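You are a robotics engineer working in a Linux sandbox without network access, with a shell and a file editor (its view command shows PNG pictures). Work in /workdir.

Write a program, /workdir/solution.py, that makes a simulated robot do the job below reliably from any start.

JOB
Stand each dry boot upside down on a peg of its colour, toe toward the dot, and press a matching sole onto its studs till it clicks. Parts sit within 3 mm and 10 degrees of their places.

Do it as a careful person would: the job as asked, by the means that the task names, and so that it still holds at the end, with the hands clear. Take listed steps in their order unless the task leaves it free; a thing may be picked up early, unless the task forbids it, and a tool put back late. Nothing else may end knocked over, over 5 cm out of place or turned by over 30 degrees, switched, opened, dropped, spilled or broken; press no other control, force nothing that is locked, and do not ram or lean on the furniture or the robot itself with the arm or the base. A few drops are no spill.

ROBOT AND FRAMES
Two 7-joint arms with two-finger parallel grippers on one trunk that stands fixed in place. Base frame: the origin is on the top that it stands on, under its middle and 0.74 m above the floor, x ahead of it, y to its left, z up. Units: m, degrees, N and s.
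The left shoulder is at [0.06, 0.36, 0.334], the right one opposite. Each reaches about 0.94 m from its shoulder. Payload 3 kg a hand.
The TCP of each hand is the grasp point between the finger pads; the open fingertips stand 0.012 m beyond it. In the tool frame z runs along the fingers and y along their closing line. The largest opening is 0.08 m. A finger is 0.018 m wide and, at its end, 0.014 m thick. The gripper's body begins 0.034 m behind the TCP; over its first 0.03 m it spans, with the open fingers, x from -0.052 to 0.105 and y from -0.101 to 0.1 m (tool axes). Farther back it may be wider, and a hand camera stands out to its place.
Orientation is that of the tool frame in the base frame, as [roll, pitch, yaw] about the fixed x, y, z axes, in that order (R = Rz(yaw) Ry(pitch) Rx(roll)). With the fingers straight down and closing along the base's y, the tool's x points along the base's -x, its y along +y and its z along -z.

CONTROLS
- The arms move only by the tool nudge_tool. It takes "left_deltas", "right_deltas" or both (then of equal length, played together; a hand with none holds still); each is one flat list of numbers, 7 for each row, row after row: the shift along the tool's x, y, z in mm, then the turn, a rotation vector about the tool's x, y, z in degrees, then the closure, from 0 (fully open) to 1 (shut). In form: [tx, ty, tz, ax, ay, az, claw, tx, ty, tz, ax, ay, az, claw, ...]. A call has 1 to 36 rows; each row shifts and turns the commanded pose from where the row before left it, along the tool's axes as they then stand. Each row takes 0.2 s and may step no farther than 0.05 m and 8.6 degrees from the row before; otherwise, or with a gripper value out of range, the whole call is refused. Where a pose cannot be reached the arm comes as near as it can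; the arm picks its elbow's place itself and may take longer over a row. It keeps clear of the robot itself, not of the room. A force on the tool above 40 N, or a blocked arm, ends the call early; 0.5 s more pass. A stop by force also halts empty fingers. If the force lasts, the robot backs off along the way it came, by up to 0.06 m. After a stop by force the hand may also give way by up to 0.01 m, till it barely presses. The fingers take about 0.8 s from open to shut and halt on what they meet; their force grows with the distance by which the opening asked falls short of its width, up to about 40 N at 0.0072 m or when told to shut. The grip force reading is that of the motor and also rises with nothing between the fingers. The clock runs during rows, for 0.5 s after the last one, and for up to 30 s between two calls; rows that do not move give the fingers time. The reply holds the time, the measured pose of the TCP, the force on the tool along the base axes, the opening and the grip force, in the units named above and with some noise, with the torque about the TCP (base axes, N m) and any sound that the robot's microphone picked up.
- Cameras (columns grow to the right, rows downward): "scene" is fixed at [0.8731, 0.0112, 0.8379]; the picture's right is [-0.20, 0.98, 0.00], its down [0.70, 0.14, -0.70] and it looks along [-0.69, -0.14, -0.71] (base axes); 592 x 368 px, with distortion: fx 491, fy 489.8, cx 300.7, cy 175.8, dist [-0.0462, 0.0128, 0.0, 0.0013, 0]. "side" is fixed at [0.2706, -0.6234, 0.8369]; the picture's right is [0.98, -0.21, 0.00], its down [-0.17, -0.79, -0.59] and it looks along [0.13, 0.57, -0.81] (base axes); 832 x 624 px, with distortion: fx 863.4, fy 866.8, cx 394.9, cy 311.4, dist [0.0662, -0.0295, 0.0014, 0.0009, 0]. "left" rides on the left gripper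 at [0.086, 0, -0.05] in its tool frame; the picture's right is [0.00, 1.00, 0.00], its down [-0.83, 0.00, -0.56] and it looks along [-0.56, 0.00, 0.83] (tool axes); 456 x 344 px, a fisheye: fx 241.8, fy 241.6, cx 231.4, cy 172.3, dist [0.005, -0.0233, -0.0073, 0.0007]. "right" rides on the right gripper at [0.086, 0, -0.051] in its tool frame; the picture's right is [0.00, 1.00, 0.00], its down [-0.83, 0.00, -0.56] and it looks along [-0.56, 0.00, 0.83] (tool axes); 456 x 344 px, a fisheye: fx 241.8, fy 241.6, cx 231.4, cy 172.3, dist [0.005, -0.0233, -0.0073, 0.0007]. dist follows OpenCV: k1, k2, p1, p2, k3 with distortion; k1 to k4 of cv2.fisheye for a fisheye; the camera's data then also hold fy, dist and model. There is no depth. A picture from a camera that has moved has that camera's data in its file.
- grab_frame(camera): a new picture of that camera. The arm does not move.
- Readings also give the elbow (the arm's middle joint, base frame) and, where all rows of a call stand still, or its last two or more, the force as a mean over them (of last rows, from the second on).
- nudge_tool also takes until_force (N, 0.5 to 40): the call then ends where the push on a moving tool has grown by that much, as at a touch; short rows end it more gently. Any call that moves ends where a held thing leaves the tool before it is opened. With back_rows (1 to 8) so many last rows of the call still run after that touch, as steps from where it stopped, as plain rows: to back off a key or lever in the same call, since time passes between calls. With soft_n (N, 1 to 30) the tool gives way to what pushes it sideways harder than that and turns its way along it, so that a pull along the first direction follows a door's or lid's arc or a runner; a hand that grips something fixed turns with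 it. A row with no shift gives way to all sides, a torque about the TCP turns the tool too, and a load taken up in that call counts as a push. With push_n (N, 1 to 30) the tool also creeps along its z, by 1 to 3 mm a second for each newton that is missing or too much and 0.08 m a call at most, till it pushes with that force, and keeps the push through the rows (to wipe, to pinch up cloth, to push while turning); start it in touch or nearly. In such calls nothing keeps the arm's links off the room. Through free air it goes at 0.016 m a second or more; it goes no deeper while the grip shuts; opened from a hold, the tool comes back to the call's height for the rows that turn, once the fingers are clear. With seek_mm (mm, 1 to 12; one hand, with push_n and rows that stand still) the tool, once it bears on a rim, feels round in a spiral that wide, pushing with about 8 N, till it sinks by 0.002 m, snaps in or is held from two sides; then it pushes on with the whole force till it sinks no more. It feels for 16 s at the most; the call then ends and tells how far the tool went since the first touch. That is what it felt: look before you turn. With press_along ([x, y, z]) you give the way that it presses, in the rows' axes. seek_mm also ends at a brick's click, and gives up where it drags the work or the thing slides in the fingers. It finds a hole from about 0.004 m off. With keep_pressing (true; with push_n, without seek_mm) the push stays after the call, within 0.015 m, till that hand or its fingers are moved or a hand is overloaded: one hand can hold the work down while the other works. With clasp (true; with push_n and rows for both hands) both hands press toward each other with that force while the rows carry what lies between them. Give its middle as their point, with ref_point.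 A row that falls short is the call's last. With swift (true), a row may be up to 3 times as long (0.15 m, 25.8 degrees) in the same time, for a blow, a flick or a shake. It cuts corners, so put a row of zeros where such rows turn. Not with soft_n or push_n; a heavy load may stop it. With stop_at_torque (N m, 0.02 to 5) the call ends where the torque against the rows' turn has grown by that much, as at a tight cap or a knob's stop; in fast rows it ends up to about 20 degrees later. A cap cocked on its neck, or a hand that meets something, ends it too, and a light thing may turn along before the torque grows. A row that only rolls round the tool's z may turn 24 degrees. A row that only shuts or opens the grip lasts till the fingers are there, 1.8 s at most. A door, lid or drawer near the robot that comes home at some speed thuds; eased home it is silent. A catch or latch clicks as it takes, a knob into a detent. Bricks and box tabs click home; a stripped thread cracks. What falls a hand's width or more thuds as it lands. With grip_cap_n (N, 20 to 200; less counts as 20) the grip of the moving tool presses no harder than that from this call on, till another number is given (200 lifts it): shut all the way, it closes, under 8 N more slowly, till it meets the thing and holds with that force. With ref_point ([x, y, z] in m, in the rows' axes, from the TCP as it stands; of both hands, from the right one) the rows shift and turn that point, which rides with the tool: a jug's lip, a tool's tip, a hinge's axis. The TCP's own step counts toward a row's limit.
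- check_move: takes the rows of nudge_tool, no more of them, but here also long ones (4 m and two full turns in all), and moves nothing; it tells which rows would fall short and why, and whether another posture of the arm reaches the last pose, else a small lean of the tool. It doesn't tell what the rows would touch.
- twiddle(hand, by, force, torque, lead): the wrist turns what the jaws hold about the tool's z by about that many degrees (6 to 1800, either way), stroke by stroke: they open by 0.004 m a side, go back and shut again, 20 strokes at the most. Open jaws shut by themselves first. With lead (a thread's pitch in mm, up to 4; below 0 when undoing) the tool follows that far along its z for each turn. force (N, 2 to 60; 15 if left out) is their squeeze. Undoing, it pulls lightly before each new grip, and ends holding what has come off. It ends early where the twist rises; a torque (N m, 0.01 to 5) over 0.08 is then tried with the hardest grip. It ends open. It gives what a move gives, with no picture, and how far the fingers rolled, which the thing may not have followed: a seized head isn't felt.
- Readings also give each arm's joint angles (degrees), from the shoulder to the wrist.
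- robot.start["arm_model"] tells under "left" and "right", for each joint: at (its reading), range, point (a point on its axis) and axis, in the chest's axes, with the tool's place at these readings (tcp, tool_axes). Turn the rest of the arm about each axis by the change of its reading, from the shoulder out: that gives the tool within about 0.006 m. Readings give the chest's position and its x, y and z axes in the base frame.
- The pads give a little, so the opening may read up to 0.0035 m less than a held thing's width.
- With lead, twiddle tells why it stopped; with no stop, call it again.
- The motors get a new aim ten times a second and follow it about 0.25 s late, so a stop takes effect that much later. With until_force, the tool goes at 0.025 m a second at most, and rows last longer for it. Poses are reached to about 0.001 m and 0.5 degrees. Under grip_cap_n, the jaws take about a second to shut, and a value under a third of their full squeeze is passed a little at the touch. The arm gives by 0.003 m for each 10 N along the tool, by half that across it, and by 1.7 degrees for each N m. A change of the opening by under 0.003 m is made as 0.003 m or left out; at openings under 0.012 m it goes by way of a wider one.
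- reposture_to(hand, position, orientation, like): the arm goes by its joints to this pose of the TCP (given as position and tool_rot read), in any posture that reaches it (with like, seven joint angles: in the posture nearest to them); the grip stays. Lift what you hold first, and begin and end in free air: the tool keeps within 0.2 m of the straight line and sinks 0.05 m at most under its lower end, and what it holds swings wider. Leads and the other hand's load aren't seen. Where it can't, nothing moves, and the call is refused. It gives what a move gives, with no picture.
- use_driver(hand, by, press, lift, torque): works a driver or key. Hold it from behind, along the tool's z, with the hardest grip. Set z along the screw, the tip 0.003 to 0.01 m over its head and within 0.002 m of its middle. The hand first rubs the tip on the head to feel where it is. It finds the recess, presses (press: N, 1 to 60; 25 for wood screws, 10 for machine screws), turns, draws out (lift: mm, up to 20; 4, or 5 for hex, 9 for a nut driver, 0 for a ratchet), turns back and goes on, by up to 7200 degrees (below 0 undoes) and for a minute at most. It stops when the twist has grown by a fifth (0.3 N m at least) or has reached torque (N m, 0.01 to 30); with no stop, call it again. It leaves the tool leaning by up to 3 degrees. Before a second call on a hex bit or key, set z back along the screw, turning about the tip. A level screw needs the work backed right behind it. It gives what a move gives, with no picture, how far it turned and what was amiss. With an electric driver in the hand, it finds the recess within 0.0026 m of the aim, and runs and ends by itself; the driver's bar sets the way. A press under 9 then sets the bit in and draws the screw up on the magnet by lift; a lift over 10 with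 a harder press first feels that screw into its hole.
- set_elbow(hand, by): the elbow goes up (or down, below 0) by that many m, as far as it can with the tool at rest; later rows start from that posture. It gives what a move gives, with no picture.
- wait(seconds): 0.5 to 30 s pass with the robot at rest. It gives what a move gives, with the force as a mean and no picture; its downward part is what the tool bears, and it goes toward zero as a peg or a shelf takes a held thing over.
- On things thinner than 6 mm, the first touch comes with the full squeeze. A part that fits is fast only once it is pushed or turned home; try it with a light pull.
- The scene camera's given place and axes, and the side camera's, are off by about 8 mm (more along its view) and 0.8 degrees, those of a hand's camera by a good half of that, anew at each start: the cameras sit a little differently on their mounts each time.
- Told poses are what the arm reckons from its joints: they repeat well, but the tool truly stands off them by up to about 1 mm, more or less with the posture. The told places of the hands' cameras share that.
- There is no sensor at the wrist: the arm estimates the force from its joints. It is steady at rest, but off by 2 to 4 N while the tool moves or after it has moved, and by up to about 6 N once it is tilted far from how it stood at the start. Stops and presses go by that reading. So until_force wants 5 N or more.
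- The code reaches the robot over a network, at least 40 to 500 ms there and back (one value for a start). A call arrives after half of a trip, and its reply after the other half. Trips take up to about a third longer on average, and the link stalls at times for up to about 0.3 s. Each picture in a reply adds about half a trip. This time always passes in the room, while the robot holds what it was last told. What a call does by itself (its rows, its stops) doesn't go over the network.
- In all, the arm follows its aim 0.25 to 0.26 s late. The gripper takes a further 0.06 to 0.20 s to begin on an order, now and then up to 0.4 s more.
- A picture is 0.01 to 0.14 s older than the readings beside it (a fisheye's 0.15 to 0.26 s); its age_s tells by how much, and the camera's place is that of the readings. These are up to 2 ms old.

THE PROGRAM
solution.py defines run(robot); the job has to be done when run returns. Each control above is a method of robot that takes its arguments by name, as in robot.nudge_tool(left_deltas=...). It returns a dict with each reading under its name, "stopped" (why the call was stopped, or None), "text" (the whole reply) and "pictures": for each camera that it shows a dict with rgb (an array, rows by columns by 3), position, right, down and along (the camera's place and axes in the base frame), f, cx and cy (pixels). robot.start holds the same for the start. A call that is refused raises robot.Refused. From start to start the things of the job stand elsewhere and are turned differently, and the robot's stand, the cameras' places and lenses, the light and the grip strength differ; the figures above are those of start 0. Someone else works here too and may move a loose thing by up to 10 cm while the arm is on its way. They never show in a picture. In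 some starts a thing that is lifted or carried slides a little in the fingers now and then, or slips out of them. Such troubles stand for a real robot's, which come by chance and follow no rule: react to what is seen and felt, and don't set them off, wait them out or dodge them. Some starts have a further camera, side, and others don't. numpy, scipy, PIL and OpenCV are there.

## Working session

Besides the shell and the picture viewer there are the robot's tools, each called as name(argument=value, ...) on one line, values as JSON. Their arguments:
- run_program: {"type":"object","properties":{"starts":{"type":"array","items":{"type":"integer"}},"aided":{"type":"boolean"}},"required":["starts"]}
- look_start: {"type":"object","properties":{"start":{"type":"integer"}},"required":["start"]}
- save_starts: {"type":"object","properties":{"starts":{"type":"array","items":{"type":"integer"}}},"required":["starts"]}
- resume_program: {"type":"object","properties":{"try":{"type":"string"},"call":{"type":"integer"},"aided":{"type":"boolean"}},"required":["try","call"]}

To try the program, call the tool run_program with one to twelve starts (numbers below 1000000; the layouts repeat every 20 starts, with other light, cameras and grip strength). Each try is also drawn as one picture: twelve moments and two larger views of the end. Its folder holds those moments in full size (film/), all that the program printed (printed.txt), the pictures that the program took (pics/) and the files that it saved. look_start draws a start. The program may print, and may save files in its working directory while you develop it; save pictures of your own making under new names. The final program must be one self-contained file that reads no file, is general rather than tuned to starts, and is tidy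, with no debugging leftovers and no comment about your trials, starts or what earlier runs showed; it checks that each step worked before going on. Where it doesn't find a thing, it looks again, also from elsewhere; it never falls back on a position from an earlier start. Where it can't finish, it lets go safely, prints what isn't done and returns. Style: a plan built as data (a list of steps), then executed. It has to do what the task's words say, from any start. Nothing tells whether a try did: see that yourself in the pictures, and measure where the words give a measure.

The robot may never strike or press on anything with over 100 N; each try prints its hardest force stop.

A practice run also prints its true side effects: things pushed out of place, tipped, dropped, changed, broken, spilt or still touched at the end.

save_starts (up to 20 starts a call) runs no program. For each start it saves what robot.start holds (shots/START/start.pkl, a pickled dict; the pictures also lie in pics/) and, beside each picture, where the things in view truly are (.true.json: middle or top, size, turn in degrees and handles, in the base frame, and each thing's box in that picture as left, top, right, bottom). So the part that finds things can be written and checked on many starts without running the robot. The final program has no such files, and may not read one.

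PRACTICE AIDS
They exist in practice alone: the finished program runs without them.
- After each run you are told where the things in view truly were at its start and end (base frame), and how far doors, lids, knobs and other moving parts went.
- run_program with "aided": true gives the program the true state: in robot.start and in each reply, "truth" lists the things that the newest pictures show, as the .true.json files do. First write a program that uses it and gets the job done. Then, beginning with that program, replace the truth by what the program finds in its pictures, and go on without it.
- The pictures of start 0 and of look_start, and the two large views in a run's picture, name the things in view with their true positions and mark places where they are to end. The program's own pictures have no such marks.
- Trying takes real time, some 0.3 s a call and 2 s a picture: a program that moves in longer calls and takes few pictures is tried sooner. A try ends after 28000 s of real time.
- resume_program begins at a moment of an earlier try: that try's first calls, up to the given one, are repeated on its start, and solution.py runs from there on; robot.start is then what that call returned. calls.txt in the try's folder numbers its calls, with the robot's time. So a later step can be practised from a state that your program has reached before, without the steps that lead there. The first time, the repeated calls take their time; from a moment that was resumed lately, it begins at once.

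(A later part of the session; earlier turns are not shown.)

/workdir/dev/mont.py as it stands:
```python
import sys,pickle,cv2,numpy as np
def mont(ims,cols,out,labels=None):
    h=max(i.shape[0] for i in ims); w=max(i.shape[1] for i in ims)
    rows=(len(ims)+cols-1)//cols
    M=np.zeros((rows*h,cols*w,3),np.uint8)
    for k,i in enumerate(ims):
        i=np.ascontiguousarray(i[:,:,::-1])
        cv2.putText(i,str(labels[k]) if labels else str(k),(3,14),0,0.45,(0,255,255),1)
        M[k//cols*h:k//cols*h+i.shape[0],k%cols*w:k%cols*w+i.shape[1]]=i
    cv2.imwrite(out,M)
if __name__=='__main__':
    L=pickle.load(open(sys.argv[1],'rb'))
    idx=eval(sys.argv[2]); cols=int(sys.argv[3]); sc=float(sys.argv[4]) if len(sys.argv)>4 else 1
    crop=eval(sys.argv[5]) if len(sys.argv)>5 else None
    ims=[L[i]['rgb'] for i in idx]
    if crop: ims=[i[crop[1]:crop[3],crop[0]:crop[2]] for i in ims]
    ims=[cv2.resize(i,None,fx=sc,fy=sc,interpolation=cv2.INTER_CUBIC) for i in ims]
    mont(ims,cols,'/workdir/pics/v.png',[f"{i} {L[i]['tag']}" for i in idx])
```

```bash
cd /workdir; cat dev/p5_room.py
```

```text
# ---------------------------------------------------------------- the room and the way through it

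MAT_TOP, BLOCK_TOP, PEG_TOP = 0.009, 0.034, 0.070
MAT_HALF, BLOCK_HALF = np.array([0.100, 0.250]), np.array([0.042, 0.092])
PEG_X, DOT_X, PEG_YS = -0.012, 0.020, (-0.066, -0.022, 0.022, 0.066)
SEAT = {BLUE: 0.0563, PINK: 0.0473}
STUD = 0.005


class Trouble(Exception):
    """A step did not work out."""


class NoWay(Trouble):
    """An arm could not be brought to a pose."""


class Moved(Trouble):
    """The block, or a part on it, is not where it was."""


class Part:
    """A boot or a sole: where it was last seen and how well, and the peg that it has gone to."""

    def __init__(self, kind, pose, quality=1.0):
        self.kind, self.pose, self.quality, self.peg = kind, pose, quality, None

    @property
    def middle(self):
        return carry(self.pose, self.kind.middle)


class Room:
    """The things on the table. The block's frame lies on its top, with x from the pegs toward the dots."""

    def __init__(self):
        self.mat, self.block, self.colours, self.parts = None, None, None, []

    def peg(self, index):
        """The frame at the foot of a peg."""
        return self.block @ frame(pos=[PEG_X, PEG_YS[index], 0])

    def loose(self, kind=None):
        return [part for part in self.parts if part.peg is None and kind in (None, part.kind)]

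    def mounted(self, kind):
        """The parts of a kind that are in their places, by peg."""
        return {part.peg: part for part in self.parts if part.peg is not None and part.kind is kind}

    def tops(self):
        """The uppermost part at each peg that has one."""
        mounted = sorted((part for part in self.parts if part.peg is not None), key=lambda part: not part.kind.is_boot)
        return list({part.peg: part for part in mounted}.values())

    def place_for(self, kind, peg):
        """The pose in which a part is to end at a peg."""
        if kind.is_boot:
            return self.peg(peg) @ frame(turn(X, 180), SEAT[kind] * Z)
        boot = BOOT_FOR[self.colours[peg]]
        return self.peg(peg) @ frame(pos=[boot.joints.mean() - kind.joints.mean(), 0, SEAT[boot]])

    def move_block(self, block):
        for part in self.parts:
            if part.peg is not None:
                part.pose = block @ inverse(self.block) @ part.pose
        self.block = block

    @staticmethod
    def outline(parts):
        return np.vstack([carry_balls(part.pose, part.kind.balls) for part in parts] + [np.zeros((0, 4))])

    def support(self, point):
        """The height of the flat top that lies under a point."""
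        for pose, half in ((self.block, BLOCK_HALF), (self.mat, MAT_HALF)):
            if np.all(np.abs(carry(inverse(pose), point)[:2]) < half):
                return pose[2, 3]
        return 0.0

    def fixed_distance(self, points):
        near = [points[..., 2], points[..., 0] + 0.26,
                box_distance(points, [-0.1, -0.85, 0], [0.25, 0.3, 0.26]),
                np.maximum(np.hypot(points[..., 0], points[..., 1]) - 0.051, points[..., 2] - 0.08),
                box_distance(points, [-0.027, 0, 0.093], [0.104, 0.029, 0.014]),
                rod_distance(points, [-0.005, 0, 0.1], [-0.16, 0, 0.8], 0.027)]
        if self.block is None:
            return np.min(near + [points[..., 2] - 0.11], 0)
        on_block = carry(inverse(self.block), points)
        near += [box_distance(carry(inverse(self.mat), points), -0.02 * Z, np.r_[MAT_HALF + 0.001, 0.02]),
                 box_distance(on_block, -0.02 * Z, np.r_[BLOCK_HALF + 0.001, 0.02])]
        near += [rod_distance(on_block, [PEG_X, y, 0], [PEG_X, y, PEG_TOP - BLOCK_TOP - 0.003], 0.005) for y in PEG_YS]
        return np.min(near, 0)

    def clearance(self, outline, skip=(), others=()):
        """For each stack of balls, its distance from the room, from the parts not skipped and from other balls."""
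        things = np.vstack([self.outline([part for part in self.parts if part not in skip]), *others])
        points = outline[..., :3]
        return (np.minimum(self.fixed_distance(points), ball_distance(points, things)) - outline[..., 3]).min(-1)


def hand_outline(opening, load=None):
    """Balls round a hand in the tool's frame; load is a held part's kind and its pose in that frame."""
    held = [] if load is None else [carry_balls(load[1], load[0].balls)]
    return np.vstack([HAND_BALLS, finger_balls(opening)] + held)


BEST_MERIT, GOOD_MERIT = 265, 235


class Planner:
    """Postures and paths of one arm among the things of the room and the balls round the other arm."""

    def __init__(self, arm, room, outline, others, skip, shunned):
        self.arm, self.room, self.outline, self.others = arm, room, outline, others
        self.skip, self.shunned = skip, shunned

    def hand_clearance(self, poses):
        return self.room.clearance(carry_balls(poses, self.outline), self.skip, [self.others, self.arm.column])

    def link_clearance(self, joints):
        """How far the links are from the room, less a margin, and from the arm's own body."""
        links = self.arm.outline(joints)
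        far = np.concatenate([links[:, 10:], carry_balls(self.arm.reach(joints), HAND_BALLS)], 1)
        own = np.linalg.norm(far[:, 3:, None, :3] - links[:, None, :7, :3], axis=-1) - far[:, 3:, None, 3] - links[:, None, :7, 3]
        column = ball_distance(links[:, 7:, :3], self.arm.column) - links[:, 7:, 3]
        outside = self.room.clearance(links[:, 3:], self.skip, [self.others]) - 0.008
        return outside, np.minimum(own.min((1, 2)), column.min(1))

    def postures(self, pose, near=None, pull=0.25):
        """The clear postures at a pose and their merits, best first."""
        joints = self.arm.postures(pose, 2.0)
        joints = joints[self.arm.slack(joints) > 4]
        if not len(joints):
            return joints, np.zeros(0)
        outside, own = self.link_clearance(joints)
        merit = (3 * np.minimum(self.arm.slack(joints), 16) + 1000 * np.minimum(outside, 0.04) + 1000 * np.minimum(own, 0.025)
                 + 200 * self.arm.outline(joints)[:, 8, 2] - 0.3 * np.abs(joints[:, 2]) + 2 * np.minimum(np.abs(joints[:, 5]), 15))
        if near is not None:
            merit = merit - pull * np.abs(joints - near).max(1)
        order = [i for i in np.argsort(-merit) if min(outside[i], own[i]) > 0]
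        return joints[order], merit[order]

    def follow(self, poses, near=None, pull=0.25):
        """Merit and joint angles for poses that the arm can go through one after the other, or None."""
        if self.hand_clearance(np.array(poses)).min() < 0:
            return None
        if any(np.all(np.less(gap(pose, bad), (0.01, 20))) for pose in poses for bad in self.shunned):
            return None
        options = []
        for pose in poses:
            options.append(self.postures(pose, None if options else near, pull))
            if not len(options[-1][0]):
                return None
        best = None
        for first, merit in zip(*options[0]):
            chain = [first]
            for (joints, _), a, b in zip(options[1:], poses, poses[1:]):
                change = np.abs(joints - chain[-1]).max(1)
                distance, angle = gap(a, b)
                if change.min() > 8 + 400 * distance + 1.5 * angle:
                    break
                chain.append(joints[change.argmin()])
            else:
                best = merit, chain
                break
        return best

    def route(self, start, goal):
        """Postures between which the joints can move evenly from start to goal."""
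        ends = np.array([start, goal])
        tips = self.arm.reach(ends)
        outside, own = self.link_clearance(ends)
        at_ends = np.minimum(outside, self.hand_clearance(tips))

        @functools.lru_cache(None)
        def clear(a, b):
            joints = np.linspace(a, b, 3 + int(np.abs(np.subtract(a, b)).max() / 3))
            poses = self.arm.reach(joints)
            away = cdist(poses[:, :3, 3], tips[:, :3, 3])
            wanted = np.minimum((np.minimum(0.6 * at_ends, at_ends - 0.001) + 0.1 * away).min(1), 0.025)
            outside, from_self = self.link_clearance(joints)
            return (np.all(np.minimum(outside, self.hand_clearance(poses)) > wanted)
                    and from_self.min() > min(own.min(), 0) - 0.002)

        def raised(joints, pose):
            found = [tuple(joints)]
            for lift in (0.08 * Z, 0.16 * Z, 0.12 * Z + 0.06 * X):
                options = self.postures(shifted(pose, lift), joints, pull=3)[0]
                found += [tuple(options[0])] if len(options) else []
            return found

        def length(path):
            joints = np.array(path)
            return (np.linalg.norm(np.diff(joints[:, :6], axis=0), axis=1).sum()
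                    + 200 * np.linalg.norm(np.diff(self.arm.reach(joints)[:, :3, 3], axis=0), axis=1).sum())

        if clear(tuple(start), tuple(goal)):
            return [goal]
        legs = [(a, b) for a in raised(start, tips[0]) if clear(tuple(start), a)
                for b in raised(goal, tips[1]) if clear(b, tuple(goal))]
        random = np.random.default_rng(0)
        paths = [[a, b] for a, b in legs]
        for _ in range(150):
            a, b = legs[random.integers(len(legs))] if legs else (tuple(start), tuple(goal))
            via = np.add(a, b) / 2 + random.normal(size=7) * [25, 25, 25, 25, 30, 35, 30]
            paths.append([a, tuple(np.clip(via, self.arm.low + 8, self.arm.high - 8)), b])
        for path in sorted([[tuple(start)] + path + [tuple(goal)] for path in paths], key=length):
            if all(clear(a, b) for a, b in zip(path, path[1:])):
                return [np.array(b) for a, b in zip(path, path[1:]) if a != b]
        raise NoWay("no route was found")

    def pieces(self, start, goal):
        """An even joint move cut into pieces along which the tool goes nearly straight, and has room to go straight."""
        poses = self.arm.reach(np.linspace(start, goal, 12))
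        tips = poses[:, :3, 3]
        stray = rod_distance(tips, tips[0], tips[-1] + 1e-6, 0).max()
        room = self.hand_clearance(np.array([between(poses[0], poses[-1], share) for share in np.linspace(0, 1, 12)]))
        level = tips[:, 2].min() > min(tips[0, 2], tips[-1, 2]) - 0.025
        if stray < 0.004 or stray < 0.12 and level and room.min() >= min(0.02, room[0], room[-1]) - 0.003:
            return [goal]
        return self.pieces(start, (start + goal) / 2) + self.pieces((start + goal) / 2, goal)
```

```bash
cd /workdir; cat dev/p6_hand.py
```

```text
# ---------------------------------------------------------------- the hands

WIDEST = 0.08
PLAY = 0.005


class Hand:
    """One arm with its gripper and its camera."""

    def __init__(self, cell, name):
        self.cell, self.name, self.side = cell, name, 1 if name == "left" else -1
        start = cell.readings
        self.arm = Arm(start["arm_model"][name], frame(np.array(start["chest axes"]).T, start["chest position"]))
        picture = start["pictures"][name]
        axes = Rotation.from_matrix(np.c_[picture["right"], picture["down"], picture["along"]]).as_matrix()
        self.camera = Camera(inverse(self.pose) @ frame(axes, picture["position"]))
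        self.closure = 1 - self.opening / WIDEST
        self.part, self.grip, self.hold, self.grip_width = None, None, None, 0.0
        self.shunned = []
        self.home = frame(turn(Z, 20 * self.side) @ DOWN, [0.44, 0.52 * self.side, 0.36])
        self.home_joints = self.planner(others=np.zeros((0, 4))).postures(self.home)[0][0]

    def reading(self, what):
        return self.cell.readings[f"{self.name}_{what}"]

    @property
    def pose(self):
        return frame(Rotation.from_euler("xyz", self.reading("tool_rot"), degrees=True).as_matrix(), self.reading("position"))

    @property
    def joints(self):
        return np.array(self.reading("joint angles"))

    @property
    def opening(self):
        return self.reading("opening")

    @property
    def other(self):
        return next(hand for hand in self.cell.hands if hand is not self)

    def own_outline(self, opening=None):
        return hand_outline(opening or self.opening, self.part and (self.part.kind, self.hold))

    def outline(self, joints=None, own=None):
        """Balls round the whole arm, as it stands or in another posture."""
        pose = self.pose if joints is None else self.arm.reach(joints)
        return np.vstack([self.arm.column, self.arm.outline(self.joints if joints is None else joints),
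                          carry_balls(pose, self.own_outline() if own is None else own)])

    def planner(self, own=None, others=None, skip=()):
        return Planner(self.arm, self.cell.room, self.own_outline() if own is None else own,
                       self.other.outline() if others is None else others, skip, self.shunned)

    def planner_alone(self, own=None, skip=()):
        """A planner for the time when the other arm is parked."""
        return self.planner(own, self.other.outline(self.other.home_joints), skip)

    def order(self, rows, **options):
        """Play rows of shift (mm) and turn (degrees) at the present closure; tells why they stopped, if they did."""
        for first in range(0, len(rows), 36):
            deltas = [float(value) for row in rows[first:first + 36] for value in (*row, self.closure)]
            if self.cell.ask("nudge_tool", **{self.name + "_deltas": deltas}, **options):
                break
        return self.cell.readings["stopped"]

    def move(self, target, step=0.02, **options):
        """Go to a pose in a straight line."""
        distance, angle = gap(self.pose, target)
        count = max(1, math.ceil(distance / step), math.ceil(angle / 6))
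        poses = [between(self.pose, target, share) for share in np.linspace(0, 1, count + 1)]
        rows = [untwist(inverse(a) @ b) * np.repeat([1000, 180 / math.pi], 3) for a, b in zip(poses, poses[1:])]
        return self.order(rows + [np.zeros(6)], **options)

    def settle(self, target, within=0.0005, step=0.02):
        """Go to a pose through free air and work off what the joints fall short by."""
        for _ in range(5):
            if self.move(target, step, until_force=12):
                raise Trouble(f"the {self.name} hand met something on its way")
            distance, angle = gap(self.pose, target)
            if distance < within and angle < 0.5 + 300 * within:
                return
        if distance > within + 0.002:
            raise Trouble(f"the {self.name} arm does not get to its place")

    def swing(self, joints, pose, halvings=4):
        """One even move of the joints; one that the robot refuses is made in two halves."""
        angles = Rotation.from_matrix(pose[:3, :3]).as_euler("xyz", degrees=True)
        try:
            if self.cell.ask("reposture_to", hand=self.name, position=pose[:3, 3].tolist(),
                             orientation=angles.tolist(), like=joints.tolist()):
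                raise Trouble(f"the {self.name} arm was stopped on its way")
        except NoWay:
            if not halvings:
                raise
            half = (self.joints + joints) / 2
            self.swing(half, self.arm.reach(half), halvings - 1)
            self.swing(joints, pose, halvings - 1)

    def go(self, target, joints):
        """Go to a pose and posture by the joints, on a way that keeps clear of everything.

        A pose that is not reached is shunned for the rest of the step."""
        planner = self.planner()
        with contextlib.suppress(NoWay):
            for _ in range(3):
                route = planner.route(self.joints, joints)
                for leg in [piece for a, b in zip([self.joints] + route, route) for piece in planner.pieces(a, b)]:
                    self.swing(leg, target if np.array_equal(leg, joints) else self.arm.reach(leg))
                    if np.abs(self.joints - leg).max() > 25:
                        break
                if np.all(np.less(gap(self.pose, target), (0.005, 3))):
                    return
        self.shunned.append(target)
        raise NoWay(f"no clear way for the {self.name} arm")

    def open(self, width):
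        self.closure = 1 - min(width, WIDEST) / WIDEST
        self.order([np.zeros(6)])

    def shut(self, force):
        self.closure = 1.0
        self.order([np.zeros(6)], grip_cap_n=force)

    def look(self):
        self.cell.ask("wait", seconds=0.5)
        picture = self.cell.robot.grab_frame(camera=self.name)["pictures"][self.name]
        return View(picture, self.pose, self.opening, self.camera)

    def best_view(self, poses, near=None):
        """Merit, pose and joint angles of the handiest of some poses, the earlier ones preferred; or None."""
        planner, found = self.planner_alone(), []
        for rank, pose in enumerate(poses):
            reached = planner.hand_clearance(pose) > 0.01 and planner.follow([pose], *((self.joints, 0.25) if near is None else (near, 2)))
            if reached:
                found.append((reached[0] - 3 * rank, pose, reached[1][0]))
        return max(found, key=lambda option: option[0], default=None)

    def view(self, poses, near=None):
        """A list with a picture from one of the poses, or an empty list if none can be had."""
        found = self.best_view(poses, near)
        if found is None:
            return []
        self.other.park()
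        try:
            self.go(*found[1:])
        except NoWay as trouble:
            print(f"a view was left out: {trouble}")
            return []
        return [self.look()]

    def park(self):
        if gap(self.pose, self.home)[0] > 0.01:
            self.go(self.home, self.home_joints)

    def take(self, part, grip):
        """Shut on a part that lies between the fingers, which centres and squares it."""
        self.shut(30 if part.kind.is_boot else 200)
        if abs(self.opening - grip.width) > 0.004:
            self.open(grip.width + 2 * PLAY)
            raise Trouble(f"the fingers missed the {part.kind.name}")
        off = untwist(inverse(self.pose) @ part.pose @ grip.pose)
        self.hold = twist(off * [1, 0, 1, 1, 1, 0]) @ inverse(grip.pose)
        self.part, self.grip, self.grip_width = part, grip, self.opening
        if part in self.cell.room.parts:
            self.cell.room.parts.remove(part)

    def release(self, play=PLAY):
        """Open the fingers a little; the part that they held is returned with its pose."""
        part, self.part = self.part, None
        part.pose = self.pose @ self.hold
        self.open(self.grip_width + 2 * play)
        return part

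    def check_grip(self):
        if self.part and self.opening < 0.6 * self.grip_width:
            part, self.part = self.part, None
            below = carry(self.pose @ self.hold, part.kind.middle) * [1, 1, 0]
            self.cell.room.parts.append(Part(part.kind, frame(part.kind.rests[0], below + (self.cell.room.support(below) + 0.005) * Z)))
            raise Trouble(f"the {part.kind.name} slipped out of the {self.name} hand")


def viewpoint(target, distance, azimuth, elevation):
    """The tool's pose that points its camera at a target."""
    rot = turn(Z, azimuth) @ turn(Y, elevation - 56) @ DOWN
    return frame(rot, target - rot @ (distance * np.array([-0.56, 0, 0.83]) + CAMERA_IN_TOOL))


class Cell:
    """The robot, its latest readings and what is known of the room."""

    def __init__(self, robot):
        self.robot, self.readings, self.clicked = robot, robot.start, False
        self.room, self.overviews, self.tried = Room(), 0, []
        self.hands = [Hand(self, name) for name in HANDS]

    def ask(self, control, **arguments):
        """Call a control; tells why it was stopped, if it was."""
        try:
            self.readings = getattr(self.robot, control)(**arguments)
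        except self.robot.Refused as refusal:
            raise NoWay(f"{control} was refused: {refusal}") from refusal
        self.clicked |= any(word in str(self.readings.get("heard")) for word in ("snap", "click"))
        for hand in self.hands:
            hand.check_grip()
        return self.readings["stopped"]
```

```bash
cd /workdir; cat dev/p7_find.py dev/p8_parts.py
```

```text
# ---------------------------------------------------------------- finding the mat, the block and its marks

PLAN_CORNER, PLAN_GRAIN, PLAN_SIZE = np.array([0.0, -0.55]), 0.002, (320, 550)
DOT_RADIUS, RING_RADIUS = 0.005, 0.008
MARKS = [(np.array([x, y, 0]), radius) for x, radius in ((DOT_X, DOT_RADIUS), (PEG_X, RING_RADIUS)) for y in PEG_YS]


def balance(camera, views):
    """Take the mat, the one big bluish thing before the robot, for the camera's grey."""
    tints = []
    for view in views:
        pixels = view.project(np.mgrid[0.16:0.5:0.005, -0.3:0.3:0.005, MAT_TOP:1].reshape(3, -1).T)[None]
        tints.append(sample(view.raw_tint, pixels)[0][sample(view.free, pixels)[0] > 0])
    tints = np.vstack(tints)
    camera.white = np.median(tints[tints[:, 1] > np.percentile(tints[:, 1], 85) - 0.05], 0)


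def ground_plan(views, colour, z):
    """Seen from above, how much each place at a height has a colour, as a mean over the views."""
    grid = np.mgrid[:PLAN_SIZE[0], :PLAN_SIZE[1]].transpose(1, 2, 0) * PLAN_GRAIN + PLAN_CORNER
    grid = np.dstack([grid, np.full(PLAN_SIZE, z)])
    total, count = np.zeros(PLAN_SIZE), 1e-3
    for view in views:
        pixels = view.project(grid)
        weight = sample(view.free, pixels) / np.sum((grid - view.eye) ** 2, -1) ** 2
        total, count = total + weight * sample(view.likeness(colour), pixels), count + weight
    return (total / count).astype(np.float32)


def on_plan(plan, points):
    return sample(plan, (points[..., 1::-1] - PLAN_CORNER[::-1]) / PLAN_GRAIN)


def best_overlay(layers, pose):
    """The level pose near a given one at which weighted points score highest on their plans, and that score."""
    steps = np.mgrid[-3:4, -3:4, -3:4].reshape(3, -1).T
    for size in (0.004, 0.0015, 0.0005):
        poses = np.array([shifted(pose, [size * x, size * y, 0]) @ frame(turn(Z, 300 * size * yaw)) for x, y, yaw in steps])
        score = sum(on_plan(plan, carry_balls(poses, points)) @ points[:, 3] for plan, points in layers)
        pose = poses[score.argmax()]
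    return pose, score.max()


def border(half):
    """Points just within a rectangle's sides, weighing 1 in all, and just without, weighing -1."""
    corners = np.array([[1, 1, 0], [1, -1, 0], [-1, -1, 0], [-1, 1, 0], [1, 1, 0]])
    return np.vstack([balls(a * np.r_[half + out, 0], b * np.r_[half + out, 0], -np.sign(out) / 160, 20)
                      for out in (-0.004, -0.0015, 0.0015, 0.004) for a, b in zip(corners, corners[1:])])


def rectangle(plan, half, z):
    """The middle and the turn at which a rectangle best fills a patch of the plan, with y along its length."""
    size = int(2.4 * half.max() / PLAN_GRAIN) | 1
    offsets = (np.mgrid[:size, :size].transpose(1, 2, 0) - size // 2) * PLAN_GRAIN
    found = []
    for yaw in range(-90, 90, 5):
        beyond = (np.abs(offsets @ turn(Z, yaw)[:2, :2]) - half).max(-1)
        inside, around = beyond < 0, (beyond > 0) & (beyond < 0.02)
        score = cv2.filter2D(plan, -1, (inside / inside.sum() - around / around.sum()).astype(np.float32), borderType=cv2.BORDER_CONSTANT)
        place = np.array(np.unravel_index(score.argmax(), score.shape)) * PLAN_GRAIN + PLAN_CORNER
        found.append((score.max(), frame(turn(Z, yaw), np.r_[place, z])))
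    return max(found, key=lambda option: option[0])[1]


def find_mat(views):
    plan = np.maximum(ground_plan(views, "mat", MAT_TOP), ground_plan(views, "blue", MAT_TOP))
    pose, score = best_overlay([(plan, border(MAT_HALF))], rectangle(plan, MAT_HALF, MAT_TOP))
    if score < 0.3:
        raise Trouble("the mat was not found")
    return pose


def rough_blocks(views):
    """The two frames, half a turn apart, that the block may have."""
    wood, blue, pink = (ground_plan(views, colour, BLOCK_TOP) for colour in ("wood", "blue", "pink"))
    marked = cv2.GaussianBlur(np.maximum(blue, pink), (0, 0), 1.5)
    spots = np.array([np.r_[centre, 0.25] for centre, _ in MARKS])
    pose, score = best_overlay([(wood, border(BLOCK_HALF)), (marked, spots)], rectangle(wood, BLOCK_HALF, BLOCK_TOP))
    if score < 0.3:
        raise Trouble("the peg block was not found")
    return [pose, pose @ frame(turn(Z, 180), (PEG_X + DOT_X) * X)]


def peg_colours(block, views):
    dots = carry(block, [[DOT_X, y, 0] for y in PEG_YS])
    bluer = sum(sample(view.likeness("blue") - view.likeness("pink"), view.project(dots)[None])[0] for view in views)
    return ["blue" if value > 0 else "pink" for value in bluer]


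def strongest(view, likeness, centre, reach):
    """The middle of the strongest spot within reach of a level place."""
    offsets = np.mgrid[-24:25, -24:25, 0:1][..., 0].transpose(1, 2, 0) * 0.001
    patch = cv2.GaussianBlur(sample(likeness, view.project(centre + offsets)), (0, 0), 4)
    patch = patch * (np.linalg.norm(offsets, axis=-1) < reach)
    return centre + offsets.reshape(-1, 3)[patch.argmax()] if patch.max() > 0.15 else centre


def fit_marks(block, views, marks=MARKS, camera=None, yaw_spread=5.0):
    """Fit the block's frame, and the camera's mount if one is given, to the rims of the dots and rings.

    Returns the frame and, for each mark, the share of its rim that lies where it should."""
    start, values = block, np.zeros(11)
    spread = np.r_[0.01, 0.01, 0.001 if camera else 0.0004, math.radians(yaw_spread), 0.0003, [0.006] * 3, [0.01] * 3]
    free = 11 if camera else 5

    def place(values):
        if camera:
            camera.mount = camera.told_mount @ twist(values[5:])
        return shifted(start, values[:3]) @ twist([0, 0, 0, 0, 0, values[3]])

    def misses(values, rims):
        block = place(values)
        return np.concatenate([np.linalg.norm(view.on_level(pixels, block[2, 3]) - carry(block, centres), axis=1) - radii - values[4]
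                               for view, pixels, centres, radii, _ in rims])

    likenesses = [view.likeness("mark") for view in views]
    for reach, scale in ((0.004, 0.006), (0.004, 0.0015), (0.002, 0.0004), (0.0012, 0.0003)):
        rims = []
        for view, likeness in zip(views, likenesses):
            centres = [carry(block, centre) for centre, _ in marks]
            if camera and scale > 0.005:
                coloured = np.maximum(view.likeness("blue"), view.likeness("pink"))
                centres = [strongest(view, coloured, centre, 0.017) for centre in centres]
            found = [view.disc_edges(likeness, centre, mark[1], reach) for centre, mark in zip(centres, marks)]
            index = np.repeat(np.arange(len(marks)), [len(pixels) for pixels in found])
            rims.append((view, np.vstack(found), np.array([mark[0] for mark in marks])[index],
                         np.array([mark[1] for mark in marks])[index], index))
        if sum(len(rim[1]) for rim in rims) < 12:
            return start, np.zeros(len(marks))

        def residuals(some):
            miss = misses(np.r_[some, values[free:]], rims) / scale
            return np.r_[miss / np.sqrt(1 + miss ** 2), some / spread[:free]]

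        values[:free] = least_squares(residuals, values[:free], x_scale=spread[:free], max_nfev=20).x
        block = place(values)
    fitting = np.abs(misses(values, rims)) < 0.0006
    return block, np.bincount(np.concatenate([rim[4] for rim in rims]), fitting, len(marks)) / (28 * len(views))


# ---------------------------------------------------------------- finding the loose parts

LIKELY, SURE = 0.3, 0.5


def nearest_views(views, room, point, count=3):
    """The views, nearest first, in which nothing hides a place."""
    mounted = room.outline([part for part in room.parts if part.peg is not None])

    def open_to(view):
        line = point + np.arange(0.008, 0.2, 0.004)[:, None] * unit(view.eye - point)
        hidden = min(room.fixed_distance(line).min(), ball_distance(line, mounted).min()) < 0
        return not hidden and view.sees(point + 0.008 * np.vstack([np.eye(3), -np.eye(3)])).all()

    return sorted(filter(open_to, views), key=lambda view: np.linalg.norm(view.eye - point))[:count]


def sightings(kind, views, room):
    """Places with a spot of about the part's colour and size, the plainest first."""
    plan = ground_plan(views, kind.colour, 0.016 if kind.is_boot else 0.009)
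    spots = cv2.GaussianBlur(plan, (0, 0), 3.5) - cv2.GaussianBlur(plan, (0, 0), 11)
    peaks = np.argwhere((spots == cv2.dilate(spots, np.ones((17, 17)))) & (spots > 0.1))
    places = [np.r_[peak * PLAN_GRAIN + PLAN_CORNER, 0] for peak in sorted(peaks, key=lambda peak: -spots[tuple(peak)])]
    places = [place + (room.support(place) + 0.008) * Z for place in places]
    return [place for place in places if room.fixed_distance(place) > 0 and np.hypot(place[0] - 0.06, abs(place[1]) - 0.36) > 0.08]


def spread_at_rest(pose, across, height, tilt, yaw):
    """A prior's spread in the part's axes, from that in the room's."""
    upward = pose[2, :3] ** 2
    return np.r_[across + (height - across) * upward, tilt + (yaw - tilt) * upward]


def standing_out(kind, pose, views):
    """How much more the part's outline holds of its colour than a band round it does."""
    values = []
    for view in views:
        mask, likeness = kind.silhouette(pose, view), view.likeness(kind.colour)
        away = cv2.distanceTransform(1 - mask, cv2.DIST_L2, 3)
        band = (away > 1.5) & (away < 2 + 0.005 / view.pixel_size(pose[:3, 3])) & (view.free > 0)
        if band.any() and (mask * view.free).any():
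            values.append(likeness[mask * view.free > 0].mean() - likeness[band].mean())
    return np.mean(values) if values else 0.0


def identify(kind, place, views, room):
    """The pose of a part that rests near a place, from trying every way it can lie, and how well it fits."""
    likenesses = [view.likeness(kind.colour).astype(np.float32) for view in views]
    shifts = np.mgrid[-3:4, -3:4, 0:1].reshape(3, -1).T * 0.003
    yaws, found = np.arange(0, 360, 15), []
    for rest in kind.rests:
        height = room.support(place) - kind.lowest(frame(rest, -rest @ kind.middle))
        rots = turn(Z, yaws) @ rest
        points = ((kind.filling - kind.middle) @ rots.transpose(0, 2, 1))[:, None] + (shifts + [*place[:2], height])[:, None]
        score = sum(sample(likeness, view.project(points.reshape(-1, len(kind.filling), 3))).mean(1)
                    for view, likeness in zip(views, likenesses)).reshape(len(yaws), -1)
        best = score.max(1).argmax()
        far = np.abs((yaws - yaws[best] + 180) % 360 - 180) > 80
        for index in (best, (score.max(1) * far).argmax()):
            start = frame(rots[index], shifts[score[index].argmax()] + [*place[:2], height] - rots[index] @ kind.middle)
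            found.append(fit(kind, start, spread_at_rest(start, 6, 3, 8, 15), views, 0.005))
    pose, quality = max(found, key=lambda option: option[1])
    pose, quality = max([(pose, quality)] + [fit(kind, start, spread_at_rest(start, 3, 3, 8, 8), views) for start in likes(kind, pose)],
                        key=lambda option: option[1])
    return pose, quality * ramp(standing_out(kind, pose, views), 0.1, 0.4)


def likes(kind, pose):
    """A pose, and those in which a sole has nearly the same outline."""
    if kind.is_boot:
        return [pose]
    middle = frame(pos=0.0036 * Z)
    return [pose] + [pose @ middle @ frame(turn(axis, 180)) @ inverse(middle) for axis in (X, Y, Z)]


def laid_flat(kind, pose, room):
    """The pose set down on the top beneath it, if it is all but there."""
    middle = carry(pose, kind.middle)
    level = room.support(middle)
    if not kind.is_boot and pose[2, 2] > math.cos(math.radians(9)) and abs(pose[2, 3] - level) < 0.003:
        return frame(turn(Z, heading(pose[:3, 0])), np.r_[pose[:2, 3], level])
    sunk = level - kind.lowest(pose)
    return shifted(pose, sunk * Z) if 0 < sunk < 0.003 else pose


def lying(kind, views, room):
    """The parts of a kind that lie about and are not yet known."""
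    for place in sightings(kind, views, room)[:5]:
        seen = nearest_views(views, room, place)
        if seen and all(np.linalg.norm(part.middle - place) > 0.016 for part in room.loose(kind)):
            pose, quality = identify(kind, place, seen, room)
            yield Part(kind, laid_flat(kind, pose, room), quality)


def caught(kind, views, room):
    """The parts of a kind that hang at a peg without having been put there."""
    for peg in range(4):
        place = room.place_for(kind, peg)
        seen = nearest_views(views, room, place[:3, 3] + 0.012 * Z, 2)
        if seen and sum(part.peg == peg for part in room.parts) == (0 if kind.is_boot else 1):
            starts = [place @ frame(turn(Z, yaw)) for yaw in range(0, 360, 20)] if kind.is_boot else [shifted(place, STUD * Z)]
            start = max(starts, key=lambda start: standing_out(kind, start, seen))
            if standing_out(kind, start, seen) > 0.2:
                pose, quality = fit(kind, start, (4, 4, 4, 10, 10, 15), seen, 0.006)
                yield Part(kind, pose, quality * ramp(standing_out(kind, pose, seen), 0.1, 0.4))


def take_stock(room, views, near=None):
    """Bring the list of loose parts up to date; those near the given place are measured anew."""
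    for part in room.loose():
        seen = nearest_views(views, room, part.middle, 2)
        again = near is not None and np.linalg.norm(part.middle - near) < 0.02
        if again or seen and standing_out(part.kind, part.pose, seen) < 0.15:
            room.parts.remove(part)
    for kind in KINDS:
        for part in itertools.chain(caught(kind, views, room), lying(kind, views, room)):
            known = [old.middle for old in room.parts if old.kind is kind]
            if part.quality > LIKELY and all(np.linalg.norm(part.middle - middle) > 0.012 for middle in known):
                room.parts.append(part)
```

```bash
cd /workdir; cat dev/p9_grip.py dev/spy.py dev/devrun.py dev/data.py
```

```text
# ---------------------------------------------------------------- grips, and which hand uses which

Grip = collections.namedtuple("Grip", "pose width cost")
Pick = collections.namedtuple("Pick", "merit hand grip joints")


def final_grip(kind):
    """The grip by the sides in which a part goes onto its place, the camera behind the heel."""
    if kind.is_boot:
        return Grip(frame(turn(Z, 180), [kind.joints.mean(), 0, -0.001]), kind.width, 0)
    return Grip(frame(DOWN, [-0.001, 0, 0.0135]), kind.width, 0)


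@functools.lru_cache(None)
def all_grips(kind):
    """Grips from every side, as the tool's pose in the part's frame."""
    if kind.is_boot:
        shaft, foot = 1.42 * kind.width * Z, kind.joints.mean() * X + 0.005 * Z
        closings = [(X, shaft, kind.width + 0.0015, 0), (Y, shaft, kind.width, 5), (Y, foot, kind.width, 5),
                    (X, foot, 1.96 * kind.width, 25), (Z, (kind.height - STUD) / 2 * Z, kind.height + STUD, 50)]
        depths = (0.0045, 0.008)
    else:
        closings = [(Y, 0.0036 * Z, kind.width, 0), (X, 0.0036 * Z, kind.length, 20)]
        depths = (0.003, 0.007, 0.0099, 0.0115)
    grips = []
    for (axis, middle, width, cost), sign, angle in itertools.product(closings, (1, -1), range(0, 360, 15)):
        along = turn(axis, angle) @ np.roll(axis, 1)
        rot = np.c_[np.cross(sign * axis, along), sign * axis, along]
        for depth, aside in itertools.product(depths, (0, 0.005, -0.005)):
            pose = frame(rot, middle - rot @ [aside, 0, depth])
            outline = carry_balls(pose, np.vstack([hand_outline(width + 2 * PLAY), finger_balls(width + 0.003)]))
            if (kind.distance(outline[:, :3]) - outline[:, 3]).min() > 0.0003:
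                grips.append(Grip(pose, width, cost + 1500 * abs(aside) + 2e5 * (depth - 0.004) ** 2))
    return grips


@functools.lru_cache(None)
def giving_grips(kind):
    """The grips that leave room for the other hand to take the part by its final grip."""
    final = final_grip(kind)
    taker = np.vstack([carry_balls(backed(final.pose, back), hand_outline(final.width + 3 * PLAY)) for back in (0, 0.02)])
    grips = []
    for grip in all_grips(kind):
        giver = carry_balls(grip.pose, hand_outline(grip.width + 2 * PLAY))
        room = (ball_distance(giver[:, :3], taker) - giver[:, 3]).min()
        body = (ball_distance(giver[:len(HAND_BALLS), :3], taker) - HAND_BALLS[:, 3]).min()
        if room > 0.002 and body > 0.006:
            grips.append(grip._replace(cost=grip.cost + 1500 * max(0.018 - body, 0)))
    return grips


def above(tool, back=0.05):
    """From a grip's pose, the pose at which the camera and not the fingers stands over the part."""
    return tool @ frame(pos=[-0.068, 0, -back])


def plan_picks(hands, part, grips, count=1):
    """The best ways to take a part up by one of the grips, as many for each hand as asked."""
    tools = np.array([part.pose @ grip.pose for grip in grips])
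    costs = np.array([grip.cost for grip in grips]) + 0.4 * np.degrees(np.arccos(np.clip(-tools[:, 2, 2], -1, 1)))
    picks = []
    for hand in hands:
        found, tried = [], set()
        for width in {grip.width for grip in grips}:
            planner = hand.planner_alone(hand_outline(width + 2 * PLAY), [part])
            chosen = np.flatnonzero([grip.width == width for grip in grips] & (tools[:, 2, 2] < -0.6))
            if len(chosen):
                room = np.min([planner.hand_clearance(backed(tools[chosen], back)) for back in (0, 0.01, 0.02, 0.04)], 0)
                found += [(costs[index], index, planner) for index in chosen[room > 0.0006]]
        own = []
        for cost, index, planner in sorted(found, key=lambda option: option[:2]):
            way = tuple(np.round(tools[index, :3, :3].ravel(), 2))
            if way in tried or sum(pick.merit > BEST_MERIT - cost for pick in own) >= count:
                continue
            tried.add(way)
            reached = planner.follow([backed(tools[index], 0.04), tools[index], shifted(tools[index], 0.06 * Z)])
            if reached:
                own.append(Pick(reached[0] - cost, hand, grips[index], reached[1][0]))
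        picks += sorted(own, key=lambda pick: -pick.merit)[:count]
    return sorted(picks, key=lambda pick: -pick.merit)


def plan_peg(hand, kind, pegs):
    """The merit and number of the peg that a hand serves best with a part in its final grip, or None."""
    room, grip, found = hand.cell.room, final_grip(kind), []
    for peg in pegs:
        tool = room.place_for(kind, peg) @ grip.pose
        planner = hand.planner_alone(hand_outline(grip.width), [part for part in room.parts if part.peg == peg])
        reached = planner.follow([backed(tool, 0.06), tool])
        if reached and planner.follow([above(tool, 0.06)]):
            found.append((reached[0], peg))
    return max(found, default=None)


def plan_meeting(giver, kind, hold, width):
    """Where a part that one hand holds can be handed over: its pose there and both arms' joint angles, or None."""
    taker, grip, mat = giver.other, final_grip(kind), giver.cell.room.mat
    to_giver, to_taker = -hold[2, :3], -grip.pose[:3, 2]
    across = unit(to_giver - to_taker) * giver.side
    upward = unit(to_giver + to_taker + 0.01 * np.cross(across, X + Y + Z))
    upward = unit(upward - (upward @ across) * across)
    level = np.array([np.cross(across, upward), across, upward])
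    rolls = (0, 20, -20) if to_giver @ to_taker > -0.8 else range(0, 360, 45)
    best = None
    for (forward, height), roll, yaw in itertools.product(((0.05, 0.15), (0.09, 0.19), (0.15, 0.2)), rolls, (0, 25, -25)):
        pose = frame(turn(Z, yaw) @ turn(Y, roll) @ level, [mat[0, 3] + forward, mat[1, 3] / 2, height])
        giving, taking = pose @ inverse(hold), pose @ grip.pose
        planner = giver.planner_alone(hand_outline(width, (kind, hold)))
        gives = planner.hand_clearance(giving) > 0.015 and planner.follow([giving, backed(giving, 0.06)])
        if not gives:
            continue
        planner = taker.planner(hand_outline(grip.width + 3 * PLAY), giver.outline(gives[1][0], hand_outline(width)))
        takes = planner.follow([backed(taking, 0.05), taking])
        if takes and (best is None or min(gives[0], takes[0]) - 100 * forward > best[0]):
            best = min(gives[0], takes[0]) - 100 * forward, pose, gives[1][0], takes[1][0]
            if best[0] > GOOD_MERIT:
                break
    return best and best[1:]


def plan_fetch(cell, part, pegs):
    """How to get a part into its final grip from where it lies: the pick, whether it is then handed over, and the peg."""
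    kind, found = part.kind, []
    at_peg = {hand: plan_peg(hand, kind, pegs) for hand in cell.hands}
    if kind.is_boot or part.pose[2, 2] > 0.999:
        for pick in plan_picks([hand for hand in cell.hands if at_peg[hand]], part, [final_grip(kind)]):
            found.append((min(pick.merit, at_peg[pick.hand][0]), pick, False, at_peg[pick.hand][1]))
    if not found and (kind.is_boot or part.pose[2, 2] < 0.5):
        for pick in plan_picks([hand for hand in cell.hands if at_peg[hand.other]], part, giving_grips(kind)):
            found.append((min(pick.merit, at_peg[pick.hand.other][0]), pick, True, at_peg[pick.hand.other][1]))
    for _, pick, handed, peg in sorted(found, key=lambda option: -option[0]):
        if not handed or plan_meeting(pick.hand, kind, inverse(pick.grip.pose), pick.grip.width):
            return pick, handed, peg
    return None


def plan_put_down(hand, kind, hold, width, pegs=()):
    """A free place on the mat for a held part, if possible one from which it can be fetched: its pose and the joints."""
    cell, room = hand.cell, hand.cell.room
    spots = [carry(room.mat, [x, y, 0]) for x in (0.055, 0.0, -0.055) for y in np.arange(-0.21, 0.22, 0.035)]
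    spots = [spot for spot in spots if room.clearance(np.r_[spot + 0.04 * Z, 0.0][None]) > 0.038 - 0.007
             and ball_distance(spot, room.outline(room.loose())) > 0.045]
    spots.sort(key=lambda spot: np.linalg.norm(spot[:2] - [0.4, 0.04 * hand.side]))
    rest = max(kind.rests, key=lambda rest: -(rest @ hold[2, :3])[2])
    planner, found = hand.planner_alone(hand_outline(width + 2 * PLAY)), []
    for spot, yaw in itertools.product(spots[:8], range(0, 360, 45)):
        pose = frame(turn(Z, yaw) @ rest, spot - turn(Z, yaw) @ rest @ kind.middle)
        pose = shifted(pose, (MAT_TOP - kind.lowest(pose)) * Z)
        tool = pose @ inverse(hold)
        tool = shifted(tool, np.clip(0.001 - planner.hand_clearance(tool), 0, 0.004) * Z)
        reached = planner.follow([shifted(tool, 0.06 * Z), tool, backed(tool, 0.04)], hand.joints)
        if reached:
            found.append((reached[0], pose, tool, reached[1][0]))
    found.sort(key=lambda option: -option[0])
    handy = (option for option in found[:12] if pegs and plan_fetch(cell, Part(kind, option[1]), pegs))
    best = next(handy, found[0] if found else None)
    return best and best[2:]


import pickle, time, builtins, traceback
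np.set_printoptions(precision=4, suppress=True, linewidth=200)
OUT = open('trace.txt', 'w') if __name__ != '__main__' else None
def print(*a):
    builtins.print(*a, file=OUT, flush=True)
class Spy:
    def __init__(s, robot):
        s.r = robot; s.start = robot.start; s.Refused = robot.Refused; s.log = []; s.last = robot.start; s.tag = ''; s.times = {}; s.n = 0; s.calls = []
    def __getattr__(s, name):
        def call(**kw):
            t0 = time.time()
            try: r = getattr(s.r, name)(**kw)
            except s.r.Refused as e:
                s.calls.append((name, kw, None))
                if 'hand' in kw: print('   @refused', kw['hand'], np.round(s.last[kw['hand'] + '_joint angles']).astype(int), np.round(kw['like']).astype(int), np.round(kw['position'], 3))
                else: print('   @refused', e)
                raise
            s.n += 1
            s.times.setdefault(name, []).append(time.time() - t0)
            s.calls.append((name, kw, {k: v for k, v in r.items() if k not in ('pictures', 'text')}))
            if name == 'grab_frame':
                cam = kw['camera']; d = dict(r['pictures'][cam]); d.update(cam=cam, tag=s.tag, truth=r.get('truth'), t=s.last['t'])
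                for h in HANDS:
                    d[h + '_pose'] = frame(Rotation.from_euler('xyz', s.last[h + '_tool_rot'], degrees=True).as_matrix(), s.last[h + '_position'])
                    d[h + '_opening'] = s.last[h + '_opening']; d[h + '_q'] = np.array(s.last[h + '_joint angles'])
                d['state'] = dict(block=CELL.room.block, mat=CELL.room.mat, colours=CELL.room.colours, parts=[(p.kind.colour, p.pose, p.peg, p.quality) for p in CELL.room.parts],
                                  cams=[(h.camera.mount, h.camera.white) for h in CELL.hands], held=[h.part and (h.part.kind.colour, h.hold) for h in CELL.hands])
                s.log.append(d)
            elif name != 'check_move':
                s.last = r
                if r['stopped'] and kw.get('until_force') != 6 or r.get('heard') not in (None, 'snap'): print('   @', r['t'], 'call', s.n, name, r['stopped'], r.get('heard'))
            return r
        return call
    def save(s):
        st = {k: v for k, v in s.start.items() if k != 'text'}
        pickle.dump(dict(start=st, log=s.log, calls=s.calls), open('log.pkl', 'wb'))
        print('times', {k: (len(v), round(sum(v) / len(v), 2)) for k, v in s.times.items()}, 'cpu', round(time.process_time()))
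SPY = CELL = None
def TRACE(*a):
    print(' ', round(SPY.last['t']), len(SPY.log), *[np.round(x, 3 if np.abs(x).max() < 1.01 and len(x) == 3 else 2 if np.abs(x).max() < 1.01 else 1) if isinstance(x, np.ndarray) else x for x in a])
_run = run
_init = Cell.__init__
def _cell(self, robot):
    global CELL
    _init(self, robot); CELL = self
Cell.__init__ = _cell
def run(robot):
    global SPY
    SPY = Spy(robot)
    try: _run(SPY)
    finally: SPY.save()
import glob,os,sys
P="p1_geom p2_arm p3_see p4_fit p5_room p6_hand p7_find p8_parts p9_grip p10_job".split()
exec(''.join(open(f'/workdir/dev/{p}.py').read() for p in P if os.path.exists(f'/workdir/dev/{p}.py')))
import pickle,time
sys.path.insert(0,'/workdir/dev')
from mont import mont
np.set_printoptions(precision=4, suppress=True, linewidth=170)
def load(run):
    D=pickle.load(open(f'/workdir/runs/{run}/log.pkl','rb')); L=D['log']
    cell=Cell(type('R',(),{'start':D['start']})())
    truth={}
    for d in L:
        h=cell.hands[HANDS.index(d['cam'])]
        v=View(d,d[d['cam']+'_pose'],d[d['cam']+'_opening'],h.camera); v.tag=d['tag']; v.cam=d['cam']; v.d=d; d['view']=v
        for t in d['truth'] or []: truth[(t['name'],round(t['centre'][0],2),round(t['centre'][1],2))]=t
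    return cell,[d['view'] for d in L],list(truth.values())
def loadcal(n):
    cell,V,T=load(f'010_start{n}'); c=pickle.load(open('/workdir/dev/cal10.pkl','rb'))[n]
    for h,(m,w) in zip(cell.hands,c['cams']): h.camera.mount=m; h.camera.white=w
    cell.room.mat,cell.room.block,cell.room.colours=c['mat'],c['block'],c['col']
    return cell,V,T
KIND={k.colour:k for k in KINDS}
def draw(v,kind,pose,size=110,sc=2,edges=True):
    c=v.project(carry(pose,kind.middle))
    im=cv2.getRectSubPix(v.rgb,(size,size),tuple(map(float,c)))
    im=cv2.resize((255*(im/255)**0.8).astype(np.uint8),None,fx=sc,fy=sc,interpolation=cv2.INTER_CUBIC)
    f=lambda p:(p-c)*sc+size*sc/2-0.5
    for h in kind.hulls:
        cv2.polylines(im,[cv2.convexHull(np.round(16*f(v.project(carry(pose,h)))).astype(np.int32))],True,(255,255,0),1,cv2.LINE_AA,4)
    if edges:
        e,r,_=edge_rays(kind,pose,[v],0.002)
        for p in f(v.project(e+r*0.1)).round().astype(int):
            if 0<=p[0]<size*sc and 0<=p[1]<size*sc: im[p[1],p[0]]=(255,0,0)
    return im

def TRACE(*a,**k): pass
def state(run,i):
    """cell as it stood at picture i of a run, and all views"""
    D=pickle.load(open(f'/workdir/runs/{run}/log.pkl','rb')); L=D['log']
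    cell=Cell(type('R',(),{'start':D['start']})()); d=L[i]; s=d['state']; room=cell.room
    room.block,room.mat,room.colours=s['block'],s['mat'],s['colours']
    for c,pose,peg,q in s['parts']:
        p=Part(KIND[c],pose,q); p.peg=peg; room.parts.append(p)
    cell.readings=dict(cell.readings)
    for h,(m,w),held in zip(cell.hands,s['cams'],s['held']):
        h.camera.mount,h.camera.white=m,w; P=d[h.name+'_pose']
        cell.readings.update({h.name+'_position':P[:3,3],h.name+'_tool_rot':Rotation.from_matrix(P[:3,:3]).as_euler('xyz',degrees=True),h.name+'_joint angles':d[h.name+'_q'],h.name+'_opening':d[h.name+'_opening']})
        if held: h.part=Part(KIND[held[0]],P@held[1]); h.hold=held[1]; h.grip_width=d[h.name+'_opening']
    V=[]
    for d in L:
        v=View(d,d[d['cam']+'_pose'],d[d['cam']+'_opening'],cell.hands[HANDS.index(d['cam'])].camera); v.d=d; V.append(v)
    return cell,V
```

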